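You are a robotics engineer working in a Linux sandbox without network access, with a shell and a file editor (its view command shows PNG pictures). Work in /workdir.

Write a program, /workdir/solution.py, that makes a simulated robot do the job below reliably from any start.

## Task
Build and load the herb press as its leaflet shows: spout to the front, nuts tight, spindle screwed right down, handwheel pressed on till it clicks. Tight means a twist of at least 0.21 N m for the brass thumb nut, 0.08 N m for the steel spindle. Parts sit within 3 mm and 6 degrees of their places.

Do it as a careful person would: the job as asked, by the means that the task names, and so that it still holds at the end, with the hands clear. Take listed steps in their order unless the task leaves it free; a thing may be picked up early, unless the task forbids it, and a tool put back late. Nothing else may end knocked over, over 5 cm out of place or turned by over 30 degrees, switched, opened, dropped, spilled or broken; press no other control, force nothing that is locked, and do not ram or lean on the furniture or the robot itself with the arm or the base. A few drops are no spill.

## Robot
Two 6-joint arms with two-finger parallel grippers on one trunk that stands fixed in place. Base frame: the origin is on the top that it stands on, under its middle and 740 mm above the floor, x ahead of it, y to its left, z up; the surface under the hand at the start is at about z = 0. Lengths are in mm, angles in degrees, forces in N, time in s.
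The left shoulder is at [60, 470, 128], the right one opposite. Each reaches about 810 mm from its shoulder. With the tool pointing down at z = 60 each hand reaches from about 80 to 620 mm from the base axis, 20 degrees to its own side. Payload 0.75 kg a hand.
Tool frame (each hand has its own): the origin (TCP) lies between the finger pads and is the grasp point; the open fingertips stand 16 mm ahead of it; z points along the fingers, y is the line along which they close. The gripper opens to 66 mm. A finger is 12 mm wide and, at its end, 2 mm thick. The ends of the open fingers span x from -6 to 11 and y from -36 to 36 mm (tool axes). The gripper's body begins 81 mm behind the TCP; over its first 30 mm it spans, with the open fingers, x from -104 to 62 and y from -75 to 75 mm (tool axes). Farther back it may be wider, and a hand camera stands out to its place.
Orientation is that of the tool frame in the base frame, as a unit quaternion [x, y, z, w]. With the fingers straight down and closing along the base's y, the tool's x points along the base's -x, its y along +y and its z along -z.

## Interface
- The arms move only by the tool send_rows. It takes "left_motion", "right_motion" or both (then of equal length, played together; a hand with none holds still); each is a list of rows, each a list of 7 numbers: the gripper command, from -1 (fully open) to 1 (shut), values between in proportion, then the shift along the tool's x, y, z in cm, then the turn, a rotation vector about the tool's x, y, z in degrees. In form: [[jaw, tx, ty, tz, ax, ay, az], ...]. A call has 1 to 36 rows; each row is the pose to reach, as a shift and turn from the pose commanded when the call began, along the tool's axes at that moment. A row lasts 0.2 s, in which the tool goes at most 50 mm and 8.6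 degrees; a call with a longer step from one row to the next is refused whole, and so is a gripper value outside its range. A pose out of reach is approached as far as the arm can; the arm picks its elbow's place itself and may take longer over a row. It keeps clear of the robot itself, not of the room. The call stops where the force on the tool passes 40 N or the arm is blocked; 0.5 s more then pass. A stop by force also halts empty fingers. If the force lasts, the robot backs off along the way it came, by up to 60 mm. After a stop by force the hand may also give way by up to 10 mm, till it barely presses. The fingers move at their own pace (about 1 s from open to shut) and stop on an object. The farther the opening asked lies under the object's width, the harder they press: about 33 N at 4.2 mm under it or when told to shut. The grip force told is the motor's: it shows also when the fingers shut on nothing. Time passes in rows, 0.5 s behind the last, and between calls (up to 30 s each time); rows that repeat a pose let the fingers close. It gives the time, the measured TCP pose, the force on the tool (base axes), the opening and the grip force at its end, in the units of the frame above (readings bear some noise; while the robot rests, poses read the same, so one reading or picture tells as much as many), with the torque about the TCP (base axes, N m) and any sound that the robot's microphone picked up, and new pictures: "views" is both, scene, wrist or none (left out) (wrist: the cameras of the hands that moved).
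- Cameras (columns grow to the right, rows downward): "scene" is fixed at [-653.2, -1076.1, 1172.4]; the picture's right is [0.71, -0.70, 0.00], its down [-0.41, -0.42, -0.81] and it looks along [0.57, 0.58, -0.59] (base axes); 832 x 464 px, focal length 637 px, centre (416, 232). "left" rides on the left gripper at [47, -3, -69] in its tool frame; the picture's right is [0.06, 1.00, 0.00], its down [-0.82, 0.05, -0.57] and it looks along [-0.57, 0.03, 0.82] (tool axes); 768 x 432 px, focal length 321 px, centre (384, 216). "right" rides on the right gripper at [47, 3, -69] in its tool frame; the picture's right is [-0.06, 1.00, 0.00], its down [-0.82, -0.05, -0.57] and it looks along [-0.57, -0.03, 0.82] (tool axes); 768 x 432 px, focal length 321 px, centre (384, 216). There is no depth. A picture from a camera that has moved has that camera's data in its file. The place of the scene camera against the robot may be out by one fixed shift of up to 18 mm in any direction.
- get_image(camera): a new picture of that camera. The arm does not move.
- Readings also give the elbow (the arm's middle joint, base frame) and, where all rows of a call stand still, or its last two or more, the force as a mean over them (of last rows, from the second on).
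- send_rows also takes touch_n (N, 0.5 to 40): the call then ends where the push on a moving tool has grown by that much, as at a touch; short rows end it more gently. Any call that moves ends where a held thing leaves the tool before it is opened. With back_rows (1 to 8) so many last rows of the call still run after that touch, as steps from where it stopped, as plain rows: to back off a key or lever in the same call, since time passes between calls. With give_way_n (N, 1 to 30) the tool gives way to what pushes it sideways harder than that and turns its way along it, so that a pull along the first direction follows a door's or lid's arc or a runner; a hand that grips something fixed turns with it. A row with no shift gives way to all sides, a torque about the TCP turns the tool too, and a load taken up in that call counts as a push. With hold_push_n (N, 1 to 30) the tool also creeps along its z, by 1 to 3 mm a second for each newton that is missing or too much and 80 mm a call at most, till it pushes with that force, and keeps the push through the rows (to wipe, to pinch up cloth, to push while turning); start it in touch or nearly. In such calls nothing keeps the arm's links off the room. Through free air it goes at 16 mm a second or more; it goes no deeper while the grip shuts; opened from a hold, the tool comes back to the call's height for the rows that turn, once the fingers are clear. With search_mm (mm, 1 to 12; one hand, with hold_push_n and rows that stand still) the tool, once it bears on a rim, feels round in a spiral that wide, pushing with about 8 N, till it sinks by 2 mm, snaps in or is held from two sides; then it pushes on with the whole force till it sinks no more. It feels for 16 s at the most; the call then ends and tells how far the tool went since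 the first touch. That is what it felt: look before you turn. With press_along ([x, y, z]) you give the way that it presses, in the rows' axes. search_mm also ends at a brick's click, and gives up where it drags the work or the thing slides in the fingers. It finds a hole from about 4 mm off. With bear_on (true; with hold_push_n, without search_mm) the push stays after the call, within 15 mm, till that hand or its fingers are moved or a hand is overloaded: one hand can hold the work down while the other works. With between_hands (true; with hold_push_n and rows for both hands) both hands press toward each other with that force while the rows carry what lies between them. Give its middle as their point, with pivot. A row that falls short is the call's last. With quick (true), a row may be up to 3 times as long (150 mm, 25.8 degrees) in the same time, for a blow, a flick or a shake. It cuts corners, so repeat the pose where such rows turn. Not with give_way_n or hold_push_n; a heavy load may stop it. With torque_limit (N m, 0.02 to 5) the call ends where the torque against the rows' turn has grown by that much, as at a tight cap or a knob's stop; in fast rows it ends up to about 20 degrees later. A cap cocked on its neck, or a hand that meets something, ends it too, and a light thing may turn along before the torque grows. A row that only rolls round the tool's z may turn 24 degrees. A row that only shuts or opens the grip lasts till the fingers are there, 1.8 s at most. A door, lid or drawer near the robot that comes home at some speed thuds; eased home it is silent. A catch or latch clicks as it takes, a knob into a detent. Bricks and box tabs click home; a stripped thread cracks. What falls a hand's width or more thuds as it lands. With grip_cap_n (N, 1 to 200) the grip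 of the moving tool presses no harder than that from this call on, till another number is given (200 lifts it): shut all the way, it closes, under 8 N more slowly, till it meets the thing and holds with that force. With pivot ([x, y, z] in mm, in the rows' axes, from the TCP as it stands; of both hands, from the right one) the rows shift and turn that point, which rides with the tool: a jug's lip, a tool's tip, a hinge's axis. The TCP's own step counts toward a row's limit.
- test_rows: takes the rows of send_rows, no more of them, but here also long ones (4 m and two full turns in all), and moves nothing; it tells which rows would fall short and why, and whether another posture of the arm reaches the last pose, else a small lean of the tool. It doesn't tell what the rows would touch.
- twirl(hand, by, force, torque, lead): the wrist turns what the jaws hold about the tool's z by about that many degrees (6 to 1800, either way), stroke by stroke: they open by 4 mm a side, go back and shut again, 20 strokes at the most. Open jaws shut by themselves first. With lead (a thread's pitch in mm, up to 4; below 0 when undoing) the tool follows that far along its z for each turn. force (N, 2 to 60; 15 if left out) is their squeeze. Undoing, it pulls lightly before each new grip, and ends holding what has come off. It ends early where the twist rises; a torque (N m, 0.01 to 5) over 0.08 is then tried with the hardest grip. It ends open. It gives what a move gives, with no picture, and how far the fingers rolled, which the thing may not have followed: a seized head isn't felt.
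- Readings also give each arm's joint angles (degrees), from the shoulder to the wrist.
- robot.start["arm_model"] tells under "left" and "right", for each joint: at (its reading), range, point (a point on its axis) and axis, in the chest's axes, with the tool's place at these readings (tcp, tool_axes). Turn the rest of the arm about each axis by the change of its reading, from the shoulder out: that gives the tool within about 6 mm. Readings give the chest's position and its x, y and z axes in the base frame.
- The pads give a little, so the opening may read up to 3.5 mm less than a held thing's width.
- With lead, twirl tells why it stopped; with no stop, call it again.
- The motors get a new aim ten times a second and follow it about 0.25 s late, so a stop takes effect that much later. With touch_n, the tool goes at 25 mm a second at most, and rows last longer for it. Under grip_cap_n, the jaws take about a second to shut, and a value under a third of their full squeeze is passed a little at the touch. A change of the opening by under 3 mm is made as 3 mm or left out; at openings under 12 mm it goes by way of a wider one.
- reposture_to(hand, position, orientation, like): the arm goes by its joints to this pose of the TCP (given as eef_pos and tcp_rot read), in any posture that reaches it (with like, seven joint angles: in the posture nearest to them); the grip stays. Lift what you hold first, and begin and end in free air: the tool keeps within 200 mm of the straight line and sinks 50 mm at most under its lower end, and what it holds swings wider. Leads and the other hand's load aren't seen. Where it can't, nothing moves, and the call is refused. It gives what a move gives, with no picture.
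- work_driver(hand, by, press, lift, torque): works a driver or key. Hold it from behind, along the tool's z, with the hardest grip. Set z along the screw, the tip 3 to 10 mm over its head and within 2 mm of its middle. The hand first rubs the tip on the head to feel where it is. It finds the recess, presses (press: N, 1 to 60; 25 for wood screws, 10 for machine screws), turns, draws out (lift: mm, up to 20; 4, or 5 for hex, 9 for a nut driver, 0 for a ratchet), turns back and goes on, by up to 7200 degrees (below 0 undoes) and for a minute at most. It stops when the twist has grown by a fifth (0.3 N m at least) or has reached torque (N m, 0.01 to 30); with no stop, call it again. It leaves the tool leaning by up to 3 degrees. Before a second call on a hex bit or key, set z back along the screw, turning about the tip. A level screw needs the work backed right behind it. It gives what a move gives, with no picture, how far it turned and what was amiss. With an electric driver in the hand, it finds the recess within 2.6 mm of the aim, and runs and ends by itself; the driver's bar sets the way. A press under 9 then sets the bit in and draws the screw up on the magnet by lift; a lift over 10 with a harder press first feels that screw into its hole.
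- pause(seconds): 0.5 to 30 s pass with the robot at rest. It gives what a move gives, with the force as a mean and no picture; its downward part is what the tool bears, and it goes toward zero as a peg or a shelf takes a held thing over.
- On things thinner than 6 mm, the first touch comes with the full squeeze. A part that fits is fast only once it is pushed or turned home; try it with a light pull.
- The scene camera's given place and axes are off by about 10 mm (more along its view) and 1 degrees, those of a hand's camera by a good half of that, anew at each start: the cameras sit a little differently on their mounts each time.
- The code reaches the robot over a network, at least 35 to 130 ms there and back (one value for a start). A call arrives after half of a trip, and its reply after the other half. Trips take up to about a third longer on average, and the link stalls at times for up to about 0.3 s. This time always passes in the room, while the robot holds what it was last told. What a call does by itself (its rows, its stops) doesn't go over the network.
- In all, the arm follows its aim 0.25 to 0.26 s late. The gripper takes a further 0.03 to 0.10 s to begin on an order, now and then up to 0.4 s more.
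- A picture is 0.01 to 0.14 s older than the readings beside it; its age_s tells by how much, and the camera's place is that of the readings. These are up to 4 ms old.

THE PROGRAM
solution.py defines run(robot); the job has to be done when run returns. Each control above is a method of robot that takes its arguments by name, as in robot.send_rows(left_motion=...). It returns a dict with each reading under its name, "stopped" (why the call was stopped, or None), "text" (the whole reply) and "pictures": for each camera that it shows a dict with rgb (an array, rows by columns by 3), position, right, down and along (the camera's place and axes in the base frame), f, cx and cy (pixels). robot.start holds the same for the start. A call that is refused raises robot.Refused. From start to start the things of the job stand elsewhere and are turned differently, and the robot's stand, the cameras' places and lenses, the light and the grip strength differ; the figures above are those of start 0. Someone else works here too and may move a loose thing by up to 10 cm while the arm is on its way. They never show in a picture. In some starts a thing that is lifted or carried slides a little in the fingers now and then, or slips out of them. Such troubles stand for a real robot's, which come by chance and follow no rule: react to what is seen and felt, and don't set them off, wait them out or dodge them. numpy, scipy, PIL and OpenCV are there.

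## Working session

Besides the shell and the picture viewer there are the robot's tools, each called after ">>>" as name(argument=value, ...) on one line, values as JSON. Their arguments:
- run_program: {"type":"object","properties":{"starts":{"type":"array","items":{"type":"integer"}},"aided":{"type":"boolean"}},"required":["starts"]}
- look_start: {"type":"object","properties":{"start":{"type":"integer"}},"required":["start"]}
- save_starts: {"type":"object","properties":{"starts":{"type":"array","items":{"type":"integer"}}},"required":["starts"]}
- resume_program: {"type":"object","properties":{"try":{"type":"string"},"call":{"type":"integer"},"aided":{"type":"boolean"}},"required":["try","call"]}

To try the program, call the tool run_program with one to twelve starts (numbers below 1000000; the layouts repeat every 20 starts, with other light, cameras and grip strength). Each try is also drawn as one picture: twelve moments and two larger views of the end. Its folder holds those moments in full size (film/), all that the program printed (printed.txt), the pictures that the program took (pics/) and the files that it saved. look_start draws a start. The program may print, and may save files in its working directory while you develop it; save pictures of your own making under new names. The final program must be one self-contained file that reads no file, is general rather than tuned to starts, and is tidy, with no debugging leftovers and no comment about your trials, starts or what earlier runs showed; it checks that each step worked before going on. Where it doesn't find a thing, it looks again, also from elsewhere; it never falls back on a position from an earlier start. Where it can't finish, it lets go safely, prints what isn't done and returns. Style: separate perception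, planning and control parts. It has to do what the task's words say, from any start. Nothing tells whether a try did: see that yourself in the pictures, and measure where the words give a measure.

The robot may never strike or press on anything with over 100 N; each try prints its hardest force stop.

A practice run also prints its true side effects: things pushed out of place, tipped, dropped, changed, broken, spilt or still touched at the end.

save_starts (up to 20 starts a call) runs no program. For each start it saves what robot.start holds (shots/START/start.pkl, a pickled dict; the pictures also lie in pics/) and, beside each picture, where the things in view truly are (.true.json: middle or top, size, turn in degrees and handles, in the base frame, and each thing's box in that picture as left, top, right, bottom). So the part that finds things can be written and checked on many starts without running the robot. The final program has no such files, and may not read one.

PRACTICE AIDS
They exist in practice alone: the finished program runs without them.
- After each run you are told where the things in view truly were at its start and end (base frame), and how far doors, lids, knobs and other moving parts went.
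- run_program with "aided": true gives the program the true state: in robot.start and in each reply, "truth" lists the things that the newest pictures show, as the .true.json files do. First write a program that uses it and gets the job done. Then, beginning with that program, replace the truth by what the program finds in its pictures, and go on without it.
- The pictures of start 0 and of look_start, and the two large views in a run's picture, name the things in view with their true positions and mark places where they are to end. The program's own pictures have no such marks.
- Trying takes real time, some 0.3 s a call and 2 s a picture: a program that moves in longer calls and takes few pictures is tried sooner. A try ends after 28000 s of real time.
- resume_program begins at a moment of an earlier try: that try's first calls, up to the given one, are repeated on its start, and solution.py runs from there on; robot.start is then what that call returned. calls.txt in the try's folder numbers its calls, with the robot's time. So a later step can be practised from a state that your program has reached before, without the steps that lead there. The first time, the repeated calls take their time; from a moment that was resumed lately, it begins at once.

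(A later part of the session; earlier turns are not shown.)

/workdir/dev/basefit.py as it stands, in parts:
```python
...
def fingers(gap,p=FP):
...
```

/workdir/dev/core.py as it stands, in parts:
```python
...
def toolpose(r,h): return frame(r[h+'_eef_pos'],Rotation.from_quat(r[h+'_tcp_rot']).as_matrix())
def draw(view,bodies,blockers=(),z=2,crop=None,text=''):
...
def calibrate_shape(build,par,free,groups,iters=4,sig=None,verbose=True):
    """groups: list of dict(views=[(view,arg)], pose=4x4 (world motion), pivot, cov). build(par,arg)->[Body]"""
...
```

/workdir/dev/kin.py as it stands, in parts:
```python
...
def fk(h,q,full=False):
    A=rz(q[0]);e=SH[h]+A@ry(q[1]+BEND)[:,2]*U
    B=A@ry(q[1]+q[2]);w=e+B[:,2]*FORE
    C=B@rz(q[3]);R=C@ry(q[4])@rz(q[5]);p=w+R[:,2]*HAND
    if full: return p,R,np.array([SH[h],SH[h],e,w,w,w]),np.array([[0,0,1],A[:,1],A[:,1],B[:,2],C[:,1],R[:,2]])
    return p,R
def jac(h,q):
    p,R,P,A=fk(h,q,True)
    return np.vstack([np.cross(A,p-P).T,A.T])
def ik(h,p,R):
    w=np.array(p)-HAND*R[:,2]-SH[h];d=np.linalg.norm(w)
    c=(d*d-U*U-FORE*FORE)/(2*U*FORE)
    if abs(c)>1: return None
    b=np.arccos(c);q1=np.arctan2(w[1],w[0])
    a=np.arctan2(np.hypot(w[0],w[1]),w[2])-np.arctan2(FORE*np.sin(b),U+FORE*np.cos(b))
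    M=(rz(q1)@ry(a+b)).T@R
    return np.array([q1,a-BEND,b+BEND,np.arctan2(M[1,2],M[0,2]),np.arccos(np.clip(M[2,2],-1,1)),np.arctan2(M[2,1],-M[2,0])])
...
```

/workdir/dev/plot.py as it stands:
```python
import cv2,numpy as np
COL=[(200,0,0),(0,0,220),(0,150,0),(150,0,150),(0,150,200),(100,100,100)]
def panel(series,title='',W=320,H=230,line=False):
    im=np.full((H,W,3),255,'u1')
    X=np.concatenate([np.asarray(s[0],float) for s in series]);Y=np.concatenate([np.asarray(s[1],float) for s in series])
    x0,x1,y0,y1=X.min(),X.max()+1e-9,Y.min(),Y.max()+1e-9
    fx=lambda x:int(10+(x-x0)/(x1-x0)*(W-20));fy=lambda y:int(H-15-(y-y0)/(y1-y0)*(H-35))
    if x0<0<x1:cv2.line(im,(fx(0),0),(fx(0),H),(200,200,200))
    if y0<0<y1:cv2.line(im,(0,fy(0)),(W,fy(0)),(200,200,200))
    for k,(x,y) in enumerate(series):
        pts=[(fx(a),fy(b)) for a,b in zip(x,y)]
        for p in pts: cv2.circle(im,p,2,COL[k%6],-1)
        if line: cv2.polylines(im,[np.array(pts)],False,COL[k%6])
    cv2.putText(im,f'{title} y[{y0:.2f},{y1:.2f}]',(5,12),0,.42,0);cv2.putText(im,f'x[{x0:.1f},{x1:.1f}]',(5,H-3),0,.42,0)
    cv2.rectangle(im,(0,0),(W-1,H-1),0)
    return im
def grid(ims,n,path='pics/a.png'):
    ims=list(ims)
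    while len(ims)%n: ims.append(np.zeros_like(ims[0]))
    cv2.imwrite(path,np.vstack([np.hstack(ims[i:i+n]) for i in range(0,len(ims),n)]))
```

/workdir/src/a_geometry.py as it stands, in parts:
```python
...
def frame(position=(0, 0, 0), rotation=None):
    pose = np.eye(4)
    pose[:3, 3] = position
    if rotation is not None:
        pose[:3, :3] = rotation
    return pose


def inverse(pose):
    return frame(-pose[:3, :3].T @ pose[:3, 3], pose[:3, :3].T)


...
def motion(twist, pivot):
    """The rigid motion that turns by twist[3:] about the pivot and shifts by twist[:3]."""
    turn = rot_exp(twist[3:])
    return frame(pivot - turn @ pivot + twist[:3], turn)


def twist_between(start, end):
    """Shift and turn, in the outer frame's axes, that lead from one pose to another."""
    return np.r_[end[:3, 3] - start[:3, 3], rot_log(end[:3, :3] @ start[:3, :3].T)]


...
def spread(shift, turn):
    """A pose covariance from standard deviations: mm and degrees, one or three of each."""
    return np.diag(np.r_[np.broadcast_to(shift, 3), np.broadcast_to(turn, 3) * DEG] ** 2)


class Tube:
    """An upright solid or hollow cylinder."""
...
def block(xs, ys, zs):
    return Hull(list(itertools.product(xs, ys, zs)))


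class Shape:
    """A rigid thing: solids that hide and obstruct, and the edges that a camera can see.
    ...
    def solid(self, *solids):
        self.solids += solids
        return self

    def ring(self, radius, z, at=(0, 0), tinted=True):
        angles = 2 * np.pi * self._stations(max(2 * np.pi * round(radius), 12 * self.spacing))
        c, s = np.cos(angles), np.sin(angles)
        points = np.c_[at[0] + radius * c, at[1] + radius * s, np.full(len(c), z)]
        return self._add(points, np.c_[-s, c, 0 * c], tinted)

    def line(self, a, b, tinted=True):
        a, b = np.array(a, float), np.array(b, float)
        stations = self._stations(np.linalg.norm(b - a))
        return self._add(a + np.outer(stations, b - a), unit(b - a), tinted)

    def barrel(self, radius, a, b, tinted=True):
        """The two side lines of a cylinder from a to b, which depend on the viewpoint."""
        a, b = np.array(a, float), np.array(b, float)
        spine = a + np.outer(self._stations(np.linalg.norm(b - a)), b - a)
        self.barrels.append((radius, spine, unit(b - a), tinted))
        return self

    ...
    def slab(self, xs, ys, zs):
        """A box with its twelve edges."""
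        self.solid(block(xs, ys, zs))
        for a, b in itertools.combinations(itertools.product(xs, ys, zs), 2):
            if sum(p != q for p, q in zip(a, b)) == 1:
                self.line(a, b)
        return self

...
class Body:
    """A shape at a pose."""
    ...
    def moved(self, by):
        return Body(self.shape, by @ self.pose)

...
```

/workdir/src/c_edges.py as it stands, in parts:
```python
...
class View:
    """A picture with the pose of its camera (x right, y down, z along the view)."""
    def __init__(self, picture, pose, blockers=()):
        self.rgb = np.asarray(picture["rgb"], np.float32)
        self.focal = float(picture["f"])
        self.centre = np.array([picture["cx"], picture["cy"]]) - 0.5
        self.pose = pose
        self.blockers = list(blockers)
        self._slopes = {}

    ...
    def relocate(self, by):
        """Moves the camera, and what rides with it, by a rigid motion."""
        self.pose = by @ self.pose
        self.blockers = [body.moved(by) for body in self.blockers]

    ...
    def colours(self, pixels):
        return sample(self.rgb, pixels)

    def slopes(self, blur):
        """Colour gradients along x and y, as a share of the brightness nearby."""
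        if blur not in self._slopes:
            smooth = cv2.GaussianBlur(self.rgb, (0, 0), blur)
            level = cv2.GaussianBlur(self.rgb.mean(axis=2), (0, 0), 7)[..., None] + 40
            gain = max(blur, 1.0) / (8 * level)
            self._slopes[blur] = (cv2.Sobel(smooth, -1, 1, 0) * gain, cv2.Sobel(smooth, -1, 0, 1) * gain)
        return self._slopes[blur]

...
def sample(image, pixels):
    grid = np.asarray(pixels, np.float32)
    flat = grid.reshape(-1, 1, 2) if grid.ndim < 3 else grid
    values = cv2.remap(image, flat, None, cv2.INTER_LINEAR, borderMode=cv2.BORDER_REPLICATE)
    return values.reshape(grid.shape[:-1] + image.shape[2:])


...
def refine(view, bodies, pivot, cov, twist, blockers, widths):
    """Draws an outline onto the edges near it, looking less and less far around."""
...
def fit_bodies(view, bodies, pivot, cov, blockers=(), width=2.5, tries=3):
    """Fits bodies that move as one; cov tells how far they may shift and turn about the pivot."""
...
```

```bash
cd /workdir; free -m; df -h /workdir | tail -1; du -sh runs; python3 - <<'E'
import re
s=open('src/c_edges.py').read()
s=s.replace('self.rgb = np.asarray(picture["rgb"], np.float32)','self.rgb = np.ascontiguousarray(picture["rgb"], np.uint8)')
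s=s.replace('return sample(self.rgb, pixels)','return sample(self.rgb, pixels).astype(float)')
s=s.replace('''            smooth = cv2.GaussianBlur(self.rgb, (0, 0), blur)
            level = cv2.GaussianBlur(self.rgb.mean(axis=2), (0, 0), 7)[..., None] + 40''','''            smooth = cv2.GaussianBlur(self.rgb.astype(np.float32), (0, 0), blur)
            level = cv2.GaussianBlur(smooth.mean(axis=2), (0, 0), 7)[..., None] + 40''')
open('src/c_edges.py','w').write(s)
s=open('dev/core.py').read()
s+='''
_old=View.slopes;_last=[]
def _slopes(self,blur):
    if self not in _last:
        _last.append(self)
        if len(_last)>6:_last.pop(0)._slopes.clear()
    return _old(self,blur)
View.slopes=_slopes
'''
open('dev/core.py','w').write(s)
E
time timeout 500 python3 dev/basefit.py
```

```text
               total        used        free      shared  buff/cache   available
Mem:            3984         320        3638          13         242        3664
Swap:              0           0           0
/dev/vda        252G  1.9G   80G   3% /
380M	runs
0 left [-1.87 -0.36 -6.33 -0.91  0.31  0.68] [0.02 0.11 0.04 0.04 0.01 0.04]
[354.25  51.78   0.  ] [1.39 2.85 0.  ]
0 right [ 2.11 -0.16  3.09 -0.12 -0.4   0.74] [0.01 0.04 0.05 0.02 0.01 0.02]
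[354.33  48.69   0.  ] [1.38 7.67 0.  ]
4 left [ 2.82 -0.05 -1.27 -0.07 -0.11 -0.33] [0.03 0.03 0.03 0.02 0.02 0.02]
[347.87 -46.76   0.  ] [1.67 4.71 0.  ]
4 right [ 1.96  4.07 -0.56  0.01  0.08 -0.56] [0.02 0.07 0.02 0.02 0.02 0.03]
[354.51 -32.56   0.  ] [2.56 6.9  0.  ]
7 left [ 1.85  0.84 -6.54 -0.34 -0.23 -0.9 ] [0.03 0.06 0.03 0.02 0.02 0.02]
[337.52 -53.2    0.  ] [3.23 3.8  0.  ]
7 right [ 5.7   6.05 -8.38 -0.24  0.23  0.12] [0.03 0.12 0.05 0.04 0.03 0.04]
[359.14 -49.36   0.  ] [ 1.58 11.72  0.  ]
15 left [ 7.73 -0.72  4.26 -0.01  0.23 -0.45] [0.02 0.05 0.02 0.02 0.02 0.02]
[336.19 -47.41   0.  ] [3.11 5.18 0.  ]
15 right [-2.44  4.88  0.68  0.39  0.17  0.65] [0.03 0.09 0.03 0.03 0.02 0.03]
[335.02 -48.18   0.  ] [2.39 6.49 0.  ]
[0.5  0.43 0.49 0.46 0.52 0.48 0.48 0.51 0.5  0.48 0.47 0.44 0.49 0.43 0.53 0.47 0.44 0.48 0.46 0.49 0.45 0.5  0.48 0.48 0.49 0.51 0.48 0.53 0.53 0.5  0.52 0.5  0.47 0.5  0.53 0.53 0.48 0.53 0.56
 0.56 0.53 0.52 0.48 0.52 0.53 0.53 0.49 0.52 0.48 0.43 0.47 0.45 0.49 0.49 0.46 0.45 0.48 0.52 0.46 0.5  0.49 0.45 0.46 0.48 0.44 0.44 0.48 0.45 0.51 0.49 0.46 0.48 0.52 0.52 0.54 0.52 0.55 0.54
 0.52 0.52 0.61 0.5  0.53 0.53 0.57 0.51 0.53 0.55 0.53 0.56 0.49 0.53 0.53 0.5  0.51 0.55 0.51 0.45 0.48 0.46 0.49 0.52 0.46 0.49 0.48 0.54 0.49 0.5  0.48 0.5  0.48 0.46 0.48 0.48 0.48 0.52 0.47
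 0.47 0.48 0.49 0.49 0.51 0.48 0.53 0.5  0.5  0.49 0.47 0.45 0.53 0.46 0.46 0.46 0.44 0.49 0.47 0.47 0.54 0.5  0.53 0.45 0.48 0.53 0.53 0.5  0.52 0.53 0.53 0.47 0.5  0.57 0.53 0.55 0.55 0.49 0.51
 0.49 0.49 0.49 0.52 0.49 0.47 0.54 0.53 0.53 0.51 0.5  0.53 0.45 0.48 0.48 0.48 0.49 0.46 0.48 0.5  0.49 0.47 0.48 0.47 0.48 0.5  0.5  0.47 0.48 0.45 0.45 0.47 0.47 0.49 0.42 0.47]
rms 0.53 {'k1': np.float64(0.204)} hx=60.71(0.01) top=8.73(0.06) lx=12.65(0.02) ly=122.80(0.03) lz=-0.29(0.07) by=112.33(0.04) br=4.85(0.02) bz=3.25(0.09) rod=76.26(0.02) rr=3.96(0.01) rz=136.14(0.10) pin=39.26(0.01) pr=2.59(0.01) pz=14.49(0.09)
rms 0.49 {'k1': np.float64(0.198)} hx=60.75(0.01) top=8.77(0.06) lx=12.66(0.02) ly=122.83(0.03) lz=-0.32(0.07) by=112.37(0.04) br=4.86(0.02) bz=3.21(0.09) rod=76.37(0.02) rr=3.96(0.01) rz=136.17(0.10) pin=40.08(0.01) pr=3.41(0.01) pz=11.98(0.08)
rms 0.48 {'k1': np.float64(0.184)} hx=60.78(0.01) top=8.80(0.06) lx=12.67(0.02) ly=122.84(0.03) lz=-0.31(0.07) by=112.38(0.04) br=4.86(0.02) bz=3.22(0.09) rod=76.43(0.02) rr=3.96(0.01) rz=136.28(0.10) pin=40.11(0.01) pr=3.42(0.01) pz=11.61(0.08)
[0.64 0.58 0.62 0.59 0.68 0.6  0.62 0.63 0.6  0.57 0.6  0.58 0.66 0.6  0.68 0.62 0.57 0.63 0.66 0.63 0.59 0.6  0.67 0.6  0.6  0.61 0.62 0.66 0.64 0.71 0.64 0.62 0.58 0.63 0.63 0.63 0.68 0.62 0.65
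 0.64 0.64 0.63 0.6  0.63 0.62 0.63 0.59 0.62 0.63 0.57 0.57 0.6  0.63 0.64 0.59 0.58 0.58 0.64 0.62 0.63 0.61 0.59 0.6  0.61 0.57 0.57 0.62 0.59 0.63 0.61 0.61 0.67 0.65 0.62 0.67 0.65 0.67 0.65
 0.7  0.63 0.71 0.63 0.63 0.64 0.72 0.68 0.68 0.68 0.65 0.7  0.61 0.64 0.66 0.64 0.65 0.67 0.65 0.59 0.58 0.6  0.62 0.66 0.6  0.62 0.58 0.65 0.64 0.63 0.62 0.63 0.61 0.62 0.6  0.63 0.63 0.64 0.59
 0.6  0.63 0.65 0.6  0.62 0.63 0.64 0.66 0.62 0.63 0.6  0.58 0.65 0.6  0.58 0.59 0.58 0.63 0.59 0.61 0.65 0.63 0.65 0.61 0.61 0.65 0.64 0.64 0.63 0.64 0.7  0.6  0.65 0.66 0.64 0.66 0.65 0.65 0.62
 0.61 0.64 0.61 0.64 0.64 0.64 0.69 0.65 0.65 0.64 0.64 0.66 0.59 0.61 0.6  0.59 0.59 0.57 0.61 0.61 0.65 0.63 0.59 0.56 0.61 0.64 0.61 0.6  0.6  0.58 0.59 0.58 0.59 0.59 0.52 0.57]
real	2m15.008s
user	2m10.059s
sys	0m1.521s
```

View /workdir/pics/a.png

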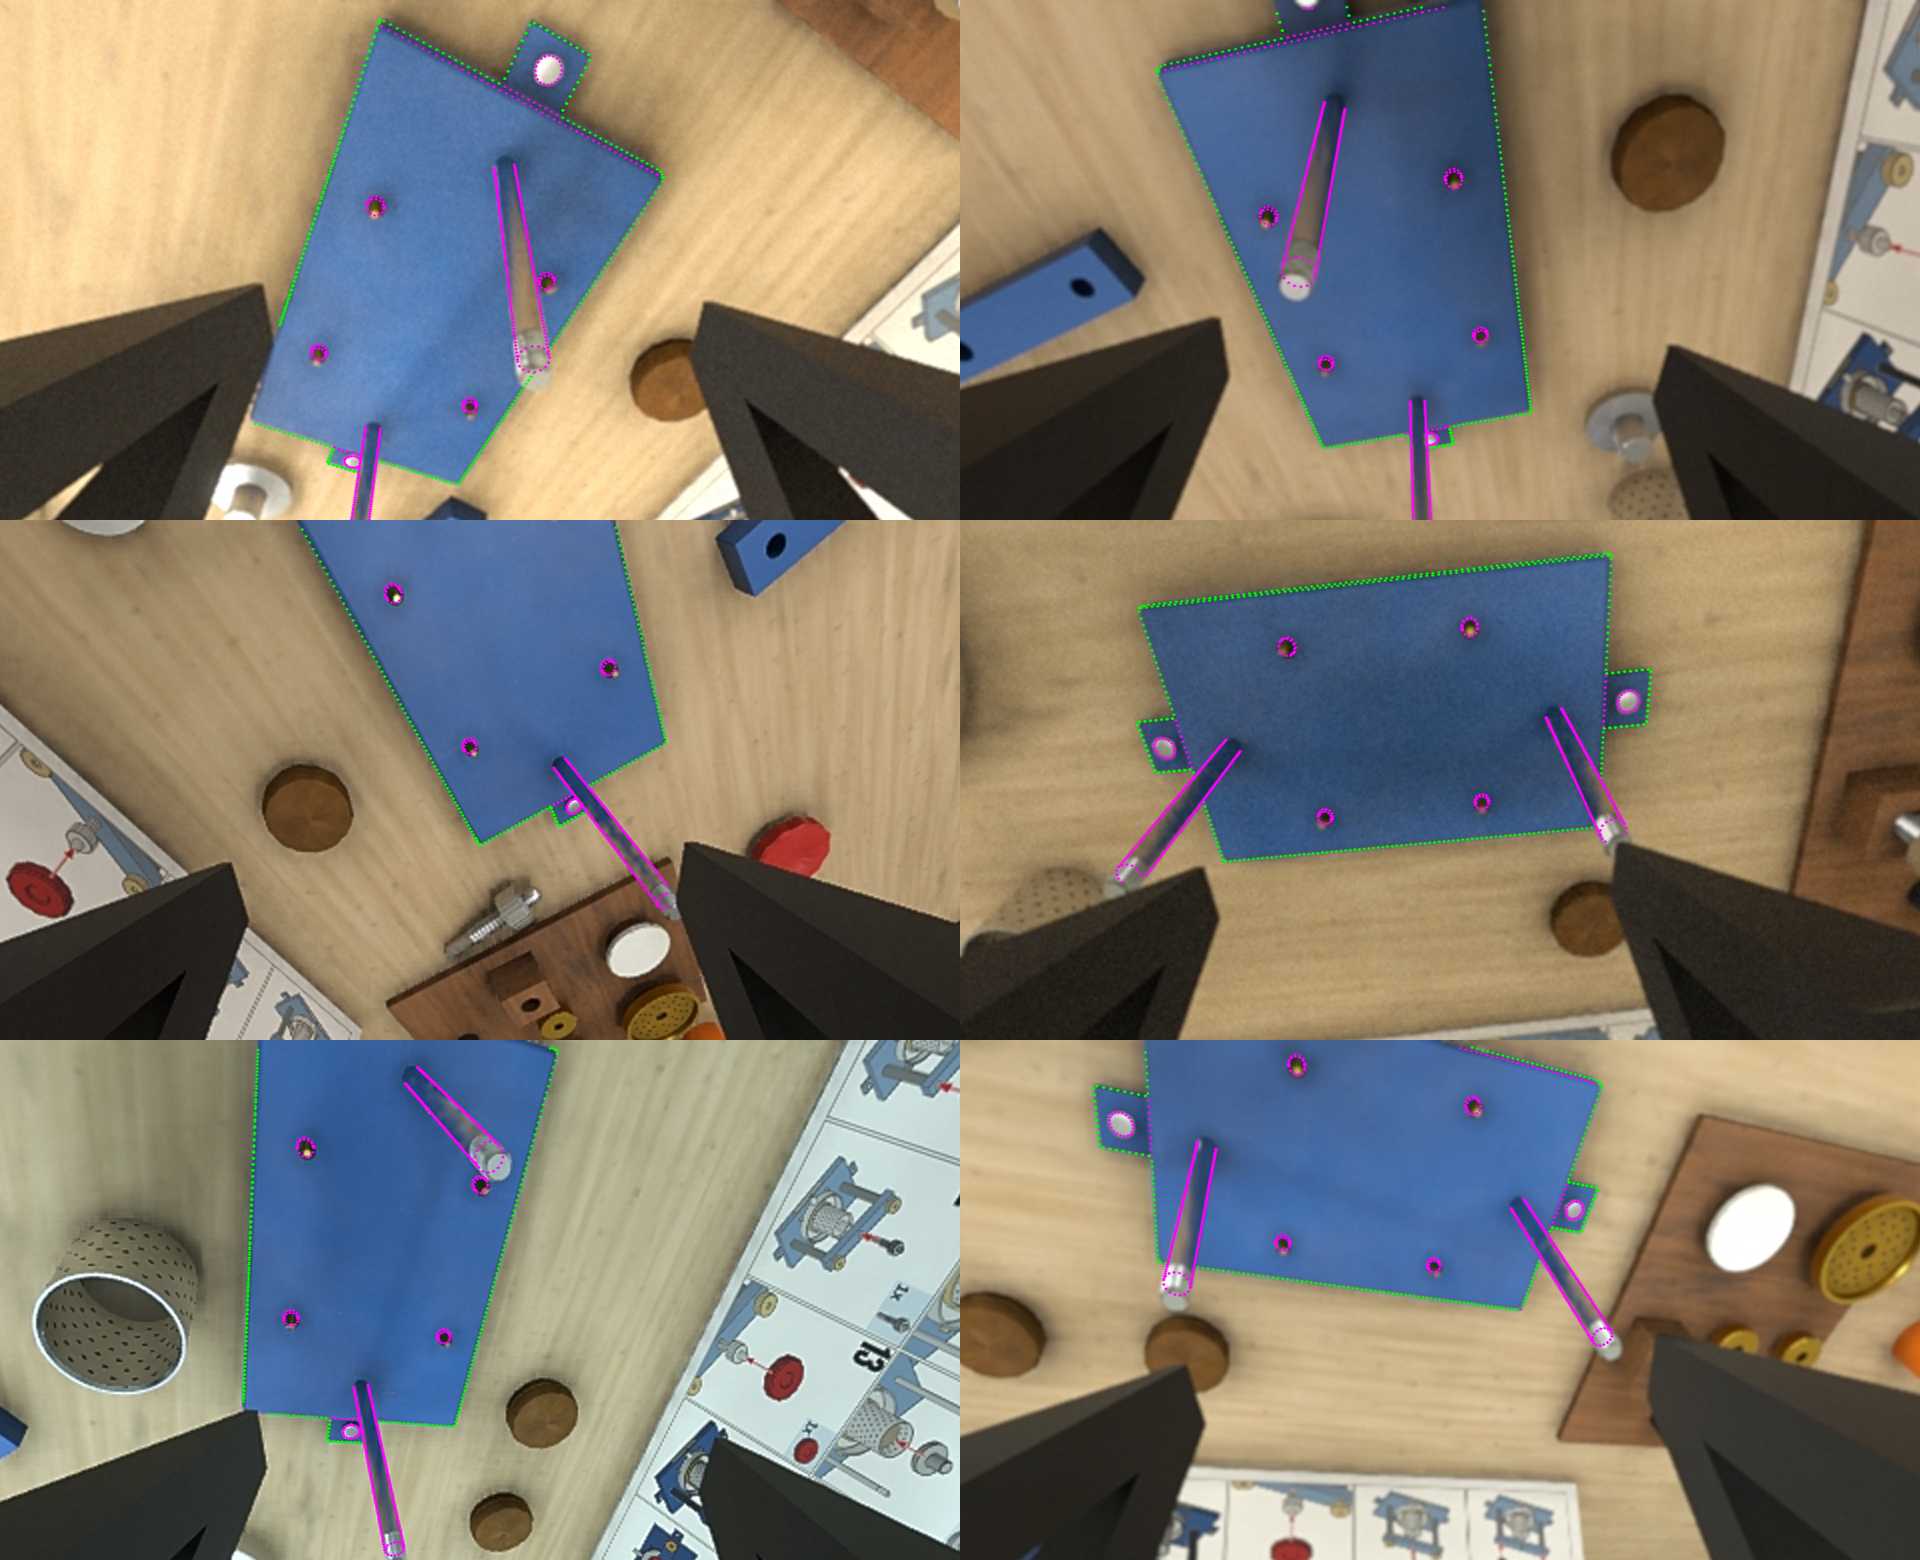

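```bash
cd /workdir; cat > dev/basefit2.py <<'E'
from basefit import *
old=pickle.load(open('dev/camposes.pkl','rb'))
par=dict(hx=59.8,hy=98.3,top=12.,z0=0.,lx=12.4,ly=120.7,lz=3.,by=110.4,br=4.8,bz=6.4,rod=75.,rr=3.9,rz=146.,rt=3.3,pin=39.4,pr=3.3,pz=18.)
def build(p,arg=None):
    S=Shape((-1,0,1),2.5)
    S.slab((-p['hx'],p['hx']),(-p['hy'],p['hy']),(p['z0'],p['top']))
    for s in(-1,1):
        S.solid(block((-p['lx'],p['lx']),(s*p['hy'],s*p['ly']),(p['z0'],p['lz'])))
        for z in (p['z0'],p['lz']):
            S.line((-p['lx'],s*p['ly'],z),(p['lx'],s*p['ly'],z))
            for x in(-1,1):S.line((x*p['lx'],s*p['ly'],z),(x*p['lx'],s*(p['hy']+1),z))
    T=Shape(None,1.5)
    for s in(-1,1):
        T.ring(p['br'],p['bz'],(0,s*p['by']))
        T.solid(Tube(p['rr'],p['top'],p['rz']-1,at=(0,s*p['rod']))).barrel(p['rr'],(0,s*p['rod'],13),(0,s*p['rod'],142)).ring(p['rt'],p['rz'],(0,s*p['rod']))
        for x in(-1,1):
            at=(x*p['pin'],s*p['pin']);T.solid(Tube(p['pr'],p['top'],p['pz'],at=at)).ring(p['pr'],p['top'],at).barrel(p['pr'],(*at,12),(*at,18))
    return [Body(S),Body(T)]
if __name__=='__main__':
    groups=[];i=0
    for s in (0,4,7,15):
        L=pickle.load(open(f'runs/005_start{s}/log.pkl','rb'))
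        for t,h,p,R,r in L:
            if t!='view':continue
            o=old[i];i+=1;cam=o['cam'].copy();cam[:3,3]=cam[:3,3]*.983+[0,0,3.35]
            v=View(r['pictures'][h],cam,[Body(fingers(66),cam@inverse(o['m']))])
            groups.append(dict(o,views=[(v,None)],pose=frame(),pivot=v.eye,cov=spread(20,5)))
    L=pickle.load(open('runs/007_start4/log.pkl','rb'));extra=[]
    for t,h,p,R,r in L:
        if t=='gripper':
            T=toolpose(r,h);v=View(r['pictures'][h],T@old[48]['m'],[Body(fingers(66),T)]);B=frame(old[48]['c'])
            f=fit_bodies(v,[b.moved(B) for b in build(par)],v.eye,spread(8,2.5),width=9,tries=4);v.relocate(inverse(f.motion@B));print(f.score)
            extra.append(dict(views=[(v,None)],pose=frame(),pivot=v.eye,cov=spread(20,5)))
    free=[k for k in par if k not in('rod','top')]
    for rep in range(2): calibrate_shape(build,par,free+['k1','f'],groups[::3]+extra,iters=4)
    for G in groups:
        v=G['views'][0][0];v.relocate(inverse(G['pose']));G['pose']=frame()
        f=fit_bodies(v,build(par),v.eye,spread(1,.3),width=2.5,tries=1) if 0 else refine(v,build(par),v.eye,spread(20,5),np.zeros(6),(),[1.6,1.1,.8,.8]);v.relocate(inverse(f.motion));G['score']=f.score;G['info']=f.information
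    pickle.dump([dict(s=G['s'],h=G['h'],r=G['r'],cam=G['views'][0][0].pose,score=G['score'],info=G['info'],m=G['m'],c=G['c']) for G in groups],open('dev/camposes2.pkl','wb'))
    v=extra[0]['views'][0][0];v.relocate(inverse(extra[0]['pose']))
    grid([draw(v,build(par),z=4,crop=(290,0,530,220)),draw(groups[52]['views'][0][0],build(par),z=4,crop=(200,0,440,220))],2)
E
time timeout 500 python3 dev/basefit2.py
cat > dev/kfit.py <<'E'
from core import *
from kin import ik,canon,fk,jac
D=pickle.load(open('dev/camposes2.pkl','rb'))
for s in(0,4,7,15):
  for h in('left','right'):
    G=[g for g in D if g['s']==s and g['h']==h]
    c=np.mean([g['c'] for g in D if g['s']==s],0)
    E=[];Q=[]
    for g in G:
        T=toolpose(g['r'],h);Tt=frame(c)@g['cam']@inverse(g['m']);E.append(twist_between(T,Tt));Q.append(ik(h,T[:3,3],T[:3,:3]))
    E=np.array(E);k=np.array([1,1,1,57.3,57.3,57.3])
    print(s,h,'mean',E.mean(0)*k,'sd',E.std(0)*k)
    W=np.array([1,1,1,200,200,200])
    def feats(q,lvl):
        J=jac(h,q);p,R,P,A=fk(h,q,True)
        cols=[J[:,j] for j in range(6)]+[np.eye(6)[0],np.eye(6)[1],np.eye(6)[2]]
        if lvl>0:
            cols+=[np.r_[R[:,j],0,0,0] for j in range(3)]+[np.r_[0,0,0,R[:,j]] for j in range(2)]
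        if lvl>1:
            for j in (1,2,3,4): cols.append(J[:,j]*np.cross(p-R[:,2]*100-P[j],[0,0,-1])@A[j] if 0 else J[:,j]*(np.cross(p-R[:,2]*100-P[j],[0,0,-1])@A[j])/300)
        if lvl>2:
            for j in range(6): cols.append(J[:,j]*(q[j]-np.mean(Q,0)[j]))
        return np.array(cols).T
    for lvl in range(4):
        A=np.vstack([feats(q,lvl)*W[:,None] for q in Q]);y=(E*W).ravel();sc=np.linalg.norm(A,axis=0)
        x=np.linalg.solve((A/sc).T@(A/sc)+1e-5*np.eye(len(sc)),(A/sc).T@y)/sc;res=(y-A@x).reshape(-1,6)/W
        print('   ',lvl,res.std(0)*k,np.degrees(x[:6]),x[6:12],np.degrees(x[12:]) if lvl==2 else '')
E
python3 dev/kfit.py
```

```text
0.5577524130568391
0.5579722214527891
0.5586439426479946
0.5600117286599556
rms 0.75 {'k1': np.float64(0.155), 'f': np.float64(-0.767)} hx=59.93(0.02) hy=98.32(0.04) z0=3.27(0.07) lx=12.51(0.02) ly=120.66(0.06) lz=3.44(0.08) by=110.17(0.06) br=4.76(0.03) bz=7.09(0.09) rr=3.83(0.01) rz=147.65(0.12) rt=3.37(0.02) pin=39.50(0.02) pr=3.03(0.02) pz=18.00(5.00)
rms 0.77 {'k1': np.float64(0.11), 'f': np.float64(-0.87)} hx=59.97(0.02) hy=98.34(0.04) z0=3.46(0.08) lx=12.50(0.02) ly=120.61(0.06) lz=3.59(0.08) by=110.17(0.06) br=4.76(0.03) bz=7.17(0.09) rr=3.79(0.01) rz=147.90(0.12) rt=3.35(0.02) pin=39.51(0.02) pr=3.02(0.02) pz=18.00(5.00)
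0 left mean [ 1.1   2.89 12.8  -0.61  1.05  1.77] sd [2.19 2.54 1.65 0.2  0.24 0.16]
    0 [1.71 2.65 1.22 0.12 0.11 0.17] [ 0.12  0.58  0.19 -1.12 -0.76 -1.79] [ 1.46  6.93 18.18] 
    1 [0.96 1.18 0.97 0.12 0.12 0.1 ] [ 0.35  0.02  0.18 -1.13 -0.16 -1.61] [  5.07   3.14   2.81   4.62  -0.56 -10.77] 
    2 [0.96 1.1  0.92 0.13 0.13 0.1 ] [ 0.29 -0.35 -1.83 -1.12 -0.11 -1.67] [  5.26   3.58   2.96   4.54  -0.56 -10.76] [-0.01 -0.02  0.27  1.95  0.15 -3.45]
    3 [0.6  0.53 0.34 0.13 0.12 0.14] [ 0.13 -1.92  1.07 -1.38  0.96 -1.91] [ 8.    1.67  5.53  3.23 -0.23 -0.79] 
0 right mean [ 2.49 -5.58 10.69  0.23  0.45  2.45] sd [3.06 1.7  1.02 0.42 0.32 0.13]
    0 [2.76 1.77 0.98 0.13 0.2  0.19] [-0.25  1.49 -0.76  1.03 -0.7  -2.58] [  0.33 -11.69  19.86] 
    1 [0.91 0.75 0.91 0.08 0.09 0.12] [-0.26  0.39 -0.3   0.89 -0.02 -2.59] [ 2.92 -3.54  6.23  4.12 -0.41 -6.83] 
    2 [0.89 0.67 0.81 0.09 0.08 0.1 ] [-0.35 -1.39 -2.64  0.92  0.41 -2.67] [ 3.06 -1.77  3.76  4.17 -0.41 -6.95] [-0.18 -0.12  0.83  2.38  0.72 -3.66]
    3 [0.41 0.34 0.46 0.08 0.08 0.13] [-0.41  0.21 -1.07  0.95  1.13 -2.73] [ 2.55 -2.19  7.49  2.96 -0.25  3.67] 
4 left mean [-1.77 12.91 11.63  0.64 -2.05 -4.19] sd [3.21 2.48 1.87 0.52 0.46 0.18]
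    0 [3.01 2.15 0.87 0.14 0.21 0.18] [-0.37  1.52 -1.04  1.59 -0.97  4.26] [-7.78 18.72 19.35] 
    1 [1.13 0.94 0.9  0.09 0.14 0.06] [-0.69  1.28 -1.49  1.73 -0.21  3.94] [ -3.4   14.55   4.22   4.64   0.59 -11.15] 
    2 [1.11 0.87 0.84 0.11 0.15 0.06] [-0.65 -0.23 -2.28  1.71 -0.09  3.98] [ -2.98  13.37   2.94   4.68   0.54 -11.01] [ 0.18 -0.08  0.72  1.    0.75 -1.94]
    3 [0.65 0.52 0.65 0.1  0.14 0.12] [-0.71 -1.67  1.24  1.59  0.99  3.88] [-0.94 11.83  4.54  3.6   0.21 -0.72] 
4 right mean [ 2.69  0.52  9.86 -1.75  1.91 -1.66] sd [2.2  2.62 1.28 0.21 0.4  0.58]
    0 [2.34 2.62 1.19 0.17 0.22 0.27] [-0.89  0.6   0.33  0.55  1.65  0.87] [ 0.77  8.34 17.25] 
    1 [1.06 1.13 1.09 0.14 0.16 0.11] [-0.41  0.09  0.08  0.41  2.46  1.32] [  7.77  11.35   1.42   4.34   0.09 -10.54] 
    2 [1.01 0.98 1.07 0.14 0.16 0.11] [-0.37 -1.35 -1.11  0.41  2.74  1.36] [  9.12  12.78  -1.72   4.28   0.06 -11.62] [-0.24 -0.05  0.63  1.44  0.52 -4.96]
    3 [0.59 0.6  0.56 0.12 0.17 0.13] [-0.46 -0.87 -0.99  0.36  3.85  1.26] [ 8.3  13.17  2.73  3.25  0.22 -0.89] 
7 left mean [-4.61  1.43 10.07  1.23 -2.36  2.12] sd [2.72 2.97 1.95 0.6  0.35 0.24]
    0 [2.58 2.33 1.05 0.13 0.17 0.14] [-0.24  2.02 -1.17  2.97 -1.18 -1.94] [-16.94   5.78  20.93] 
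    1 [1.36 0.92 1.07 0.11 0.16 0.08] [-0.65  1.24 -1.17  3.02 -0.36 -2.36] [-9.47  1.12  5.86  4.28  0.07 -8.98] 
    2 [1.3  0.8  0.98 0.13 0.15 0.08] [-0.65 -0.89 -2.64  3.02 -0.18 -2.36] [-8.49 -0.51  4.8   4.34  0.11 -8.07] [ 0.04  0.01  1.03  1.77  1.91 -2.39]
    3 [0.59 0.47 0.72 0.12 0.15 0.12] [-0.58 -0.89  0.51  2.93  0.8  -2.31] [-8.24 -1.67  7.43  3.13 -0.02  2.01] 
7 right mean [-6.62 -4.82 14.04  1.35  1.84 -2.68] sd [3.58 2.59 1.73 0.23 0.25 0.22]
    0 [2.88 2.51 1.3  0.2  0.21 0.3 ] [-0.72  1.49 -0.31  2.03 -1.36  2.46] [-10.31 -11.93  24.97] 
    1 [1.38 1.24 1.08 0.16 0.16 0.12] [-0.63  0.48 -0.64  1.91  0.04  2.51] [ -3.94  -4.37   4.71   4.71   0.49 -10.66] 
    2 [1.36 1.21 0.96 0.17 0.16 0.11] [-0.61  0.16 -3.67  1.91  0.22  2.53] [ -4.22  -5.16   5.52   4.63   0.49 -10.11] [-0.19 -0.03  0.33  2.71  0.16 -2.76]
    3 [0.77 1.03 0.55 0.16 0.16 0.16] [-0.57  0.69 -2.83  1.78  1.32  2.54] [-3.29 -3.5   7.98  3.56  0.48  0.27] 
15 left mean [-16.22   0.56   8.39   1.37  -3.53  -1.55] sd [3.18 2.68 2.19 0.43 0.25 0.47]
    0 [2.13 2.06 1.3  0.11 0.23 0.21] [-1.18  2.92 -1.05  3.74 -2.46  1.06] [-25.    12.95  27.99] 
    1 [0.82 0.78 1.06 0.08 0.19 0.07] [-1.01  0.66  0.19  3.84 -1.44  1.29] [-19.03   0.03   4.29   4.66  -0.35 -10.53] 
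    2 [0.81 0.65 0.85 0.11 0.17 0.07] [-1.02 -1.38 -2.24  3.87 -0.99  1.29] [-18.38  -1.04   2.85   4.58  -0.31  -9.73] [ 0.15  0.02  1.02  2.45  2.17 -5.47]
    3 [0.5  0.41 0.54 0.08 0.18 0.08] [-1.06  0.79 -1.14  4.08 -0.29  1.3 ] [-18.67  -1.21   7.78   3.44  -0.05   1.01] 
15 right mean [-15.91   5.47  10.38  -1.    -3.06  -2.25] sd [3.78 3.59 2.1  0.64 1.   0.45]
    0 [3.86 2.11 1.44 0.25 0.77 0.27] [ 0.59  0.69  1.3  -3.48 -2.43  2.7 ] [-24.83   3.68  21.24] 
    1 [3.26 1.54 1.23 0.26 0.73 0.09] [ 0.62  0.26  0.12 -3.3  -0.96  2.59] [-19.08   6.85   2.87   3.79   1.48  -9.41] 
    2 [3.23 1.43 1.3  0.26 0.72 0.09] [ 0.82 -1.08 -1.8  -3.37 -0.8   2.78] [-17.26   7.08   2.58   3.74   1.53  -8.58] [ 0.31  0.18  0.7   2.08  1.27 -2.95]
    3 [2.67 1.1  0.83 0.26 0.69 0.21] [ 0.76 -7.8   5.22 -3.9   1.61  2.49] [-15.09  13.56   0.05   1.78   1.9    6.06] 
real	0m41.623s
user	0m41.199s
sys	0m0.596s
```

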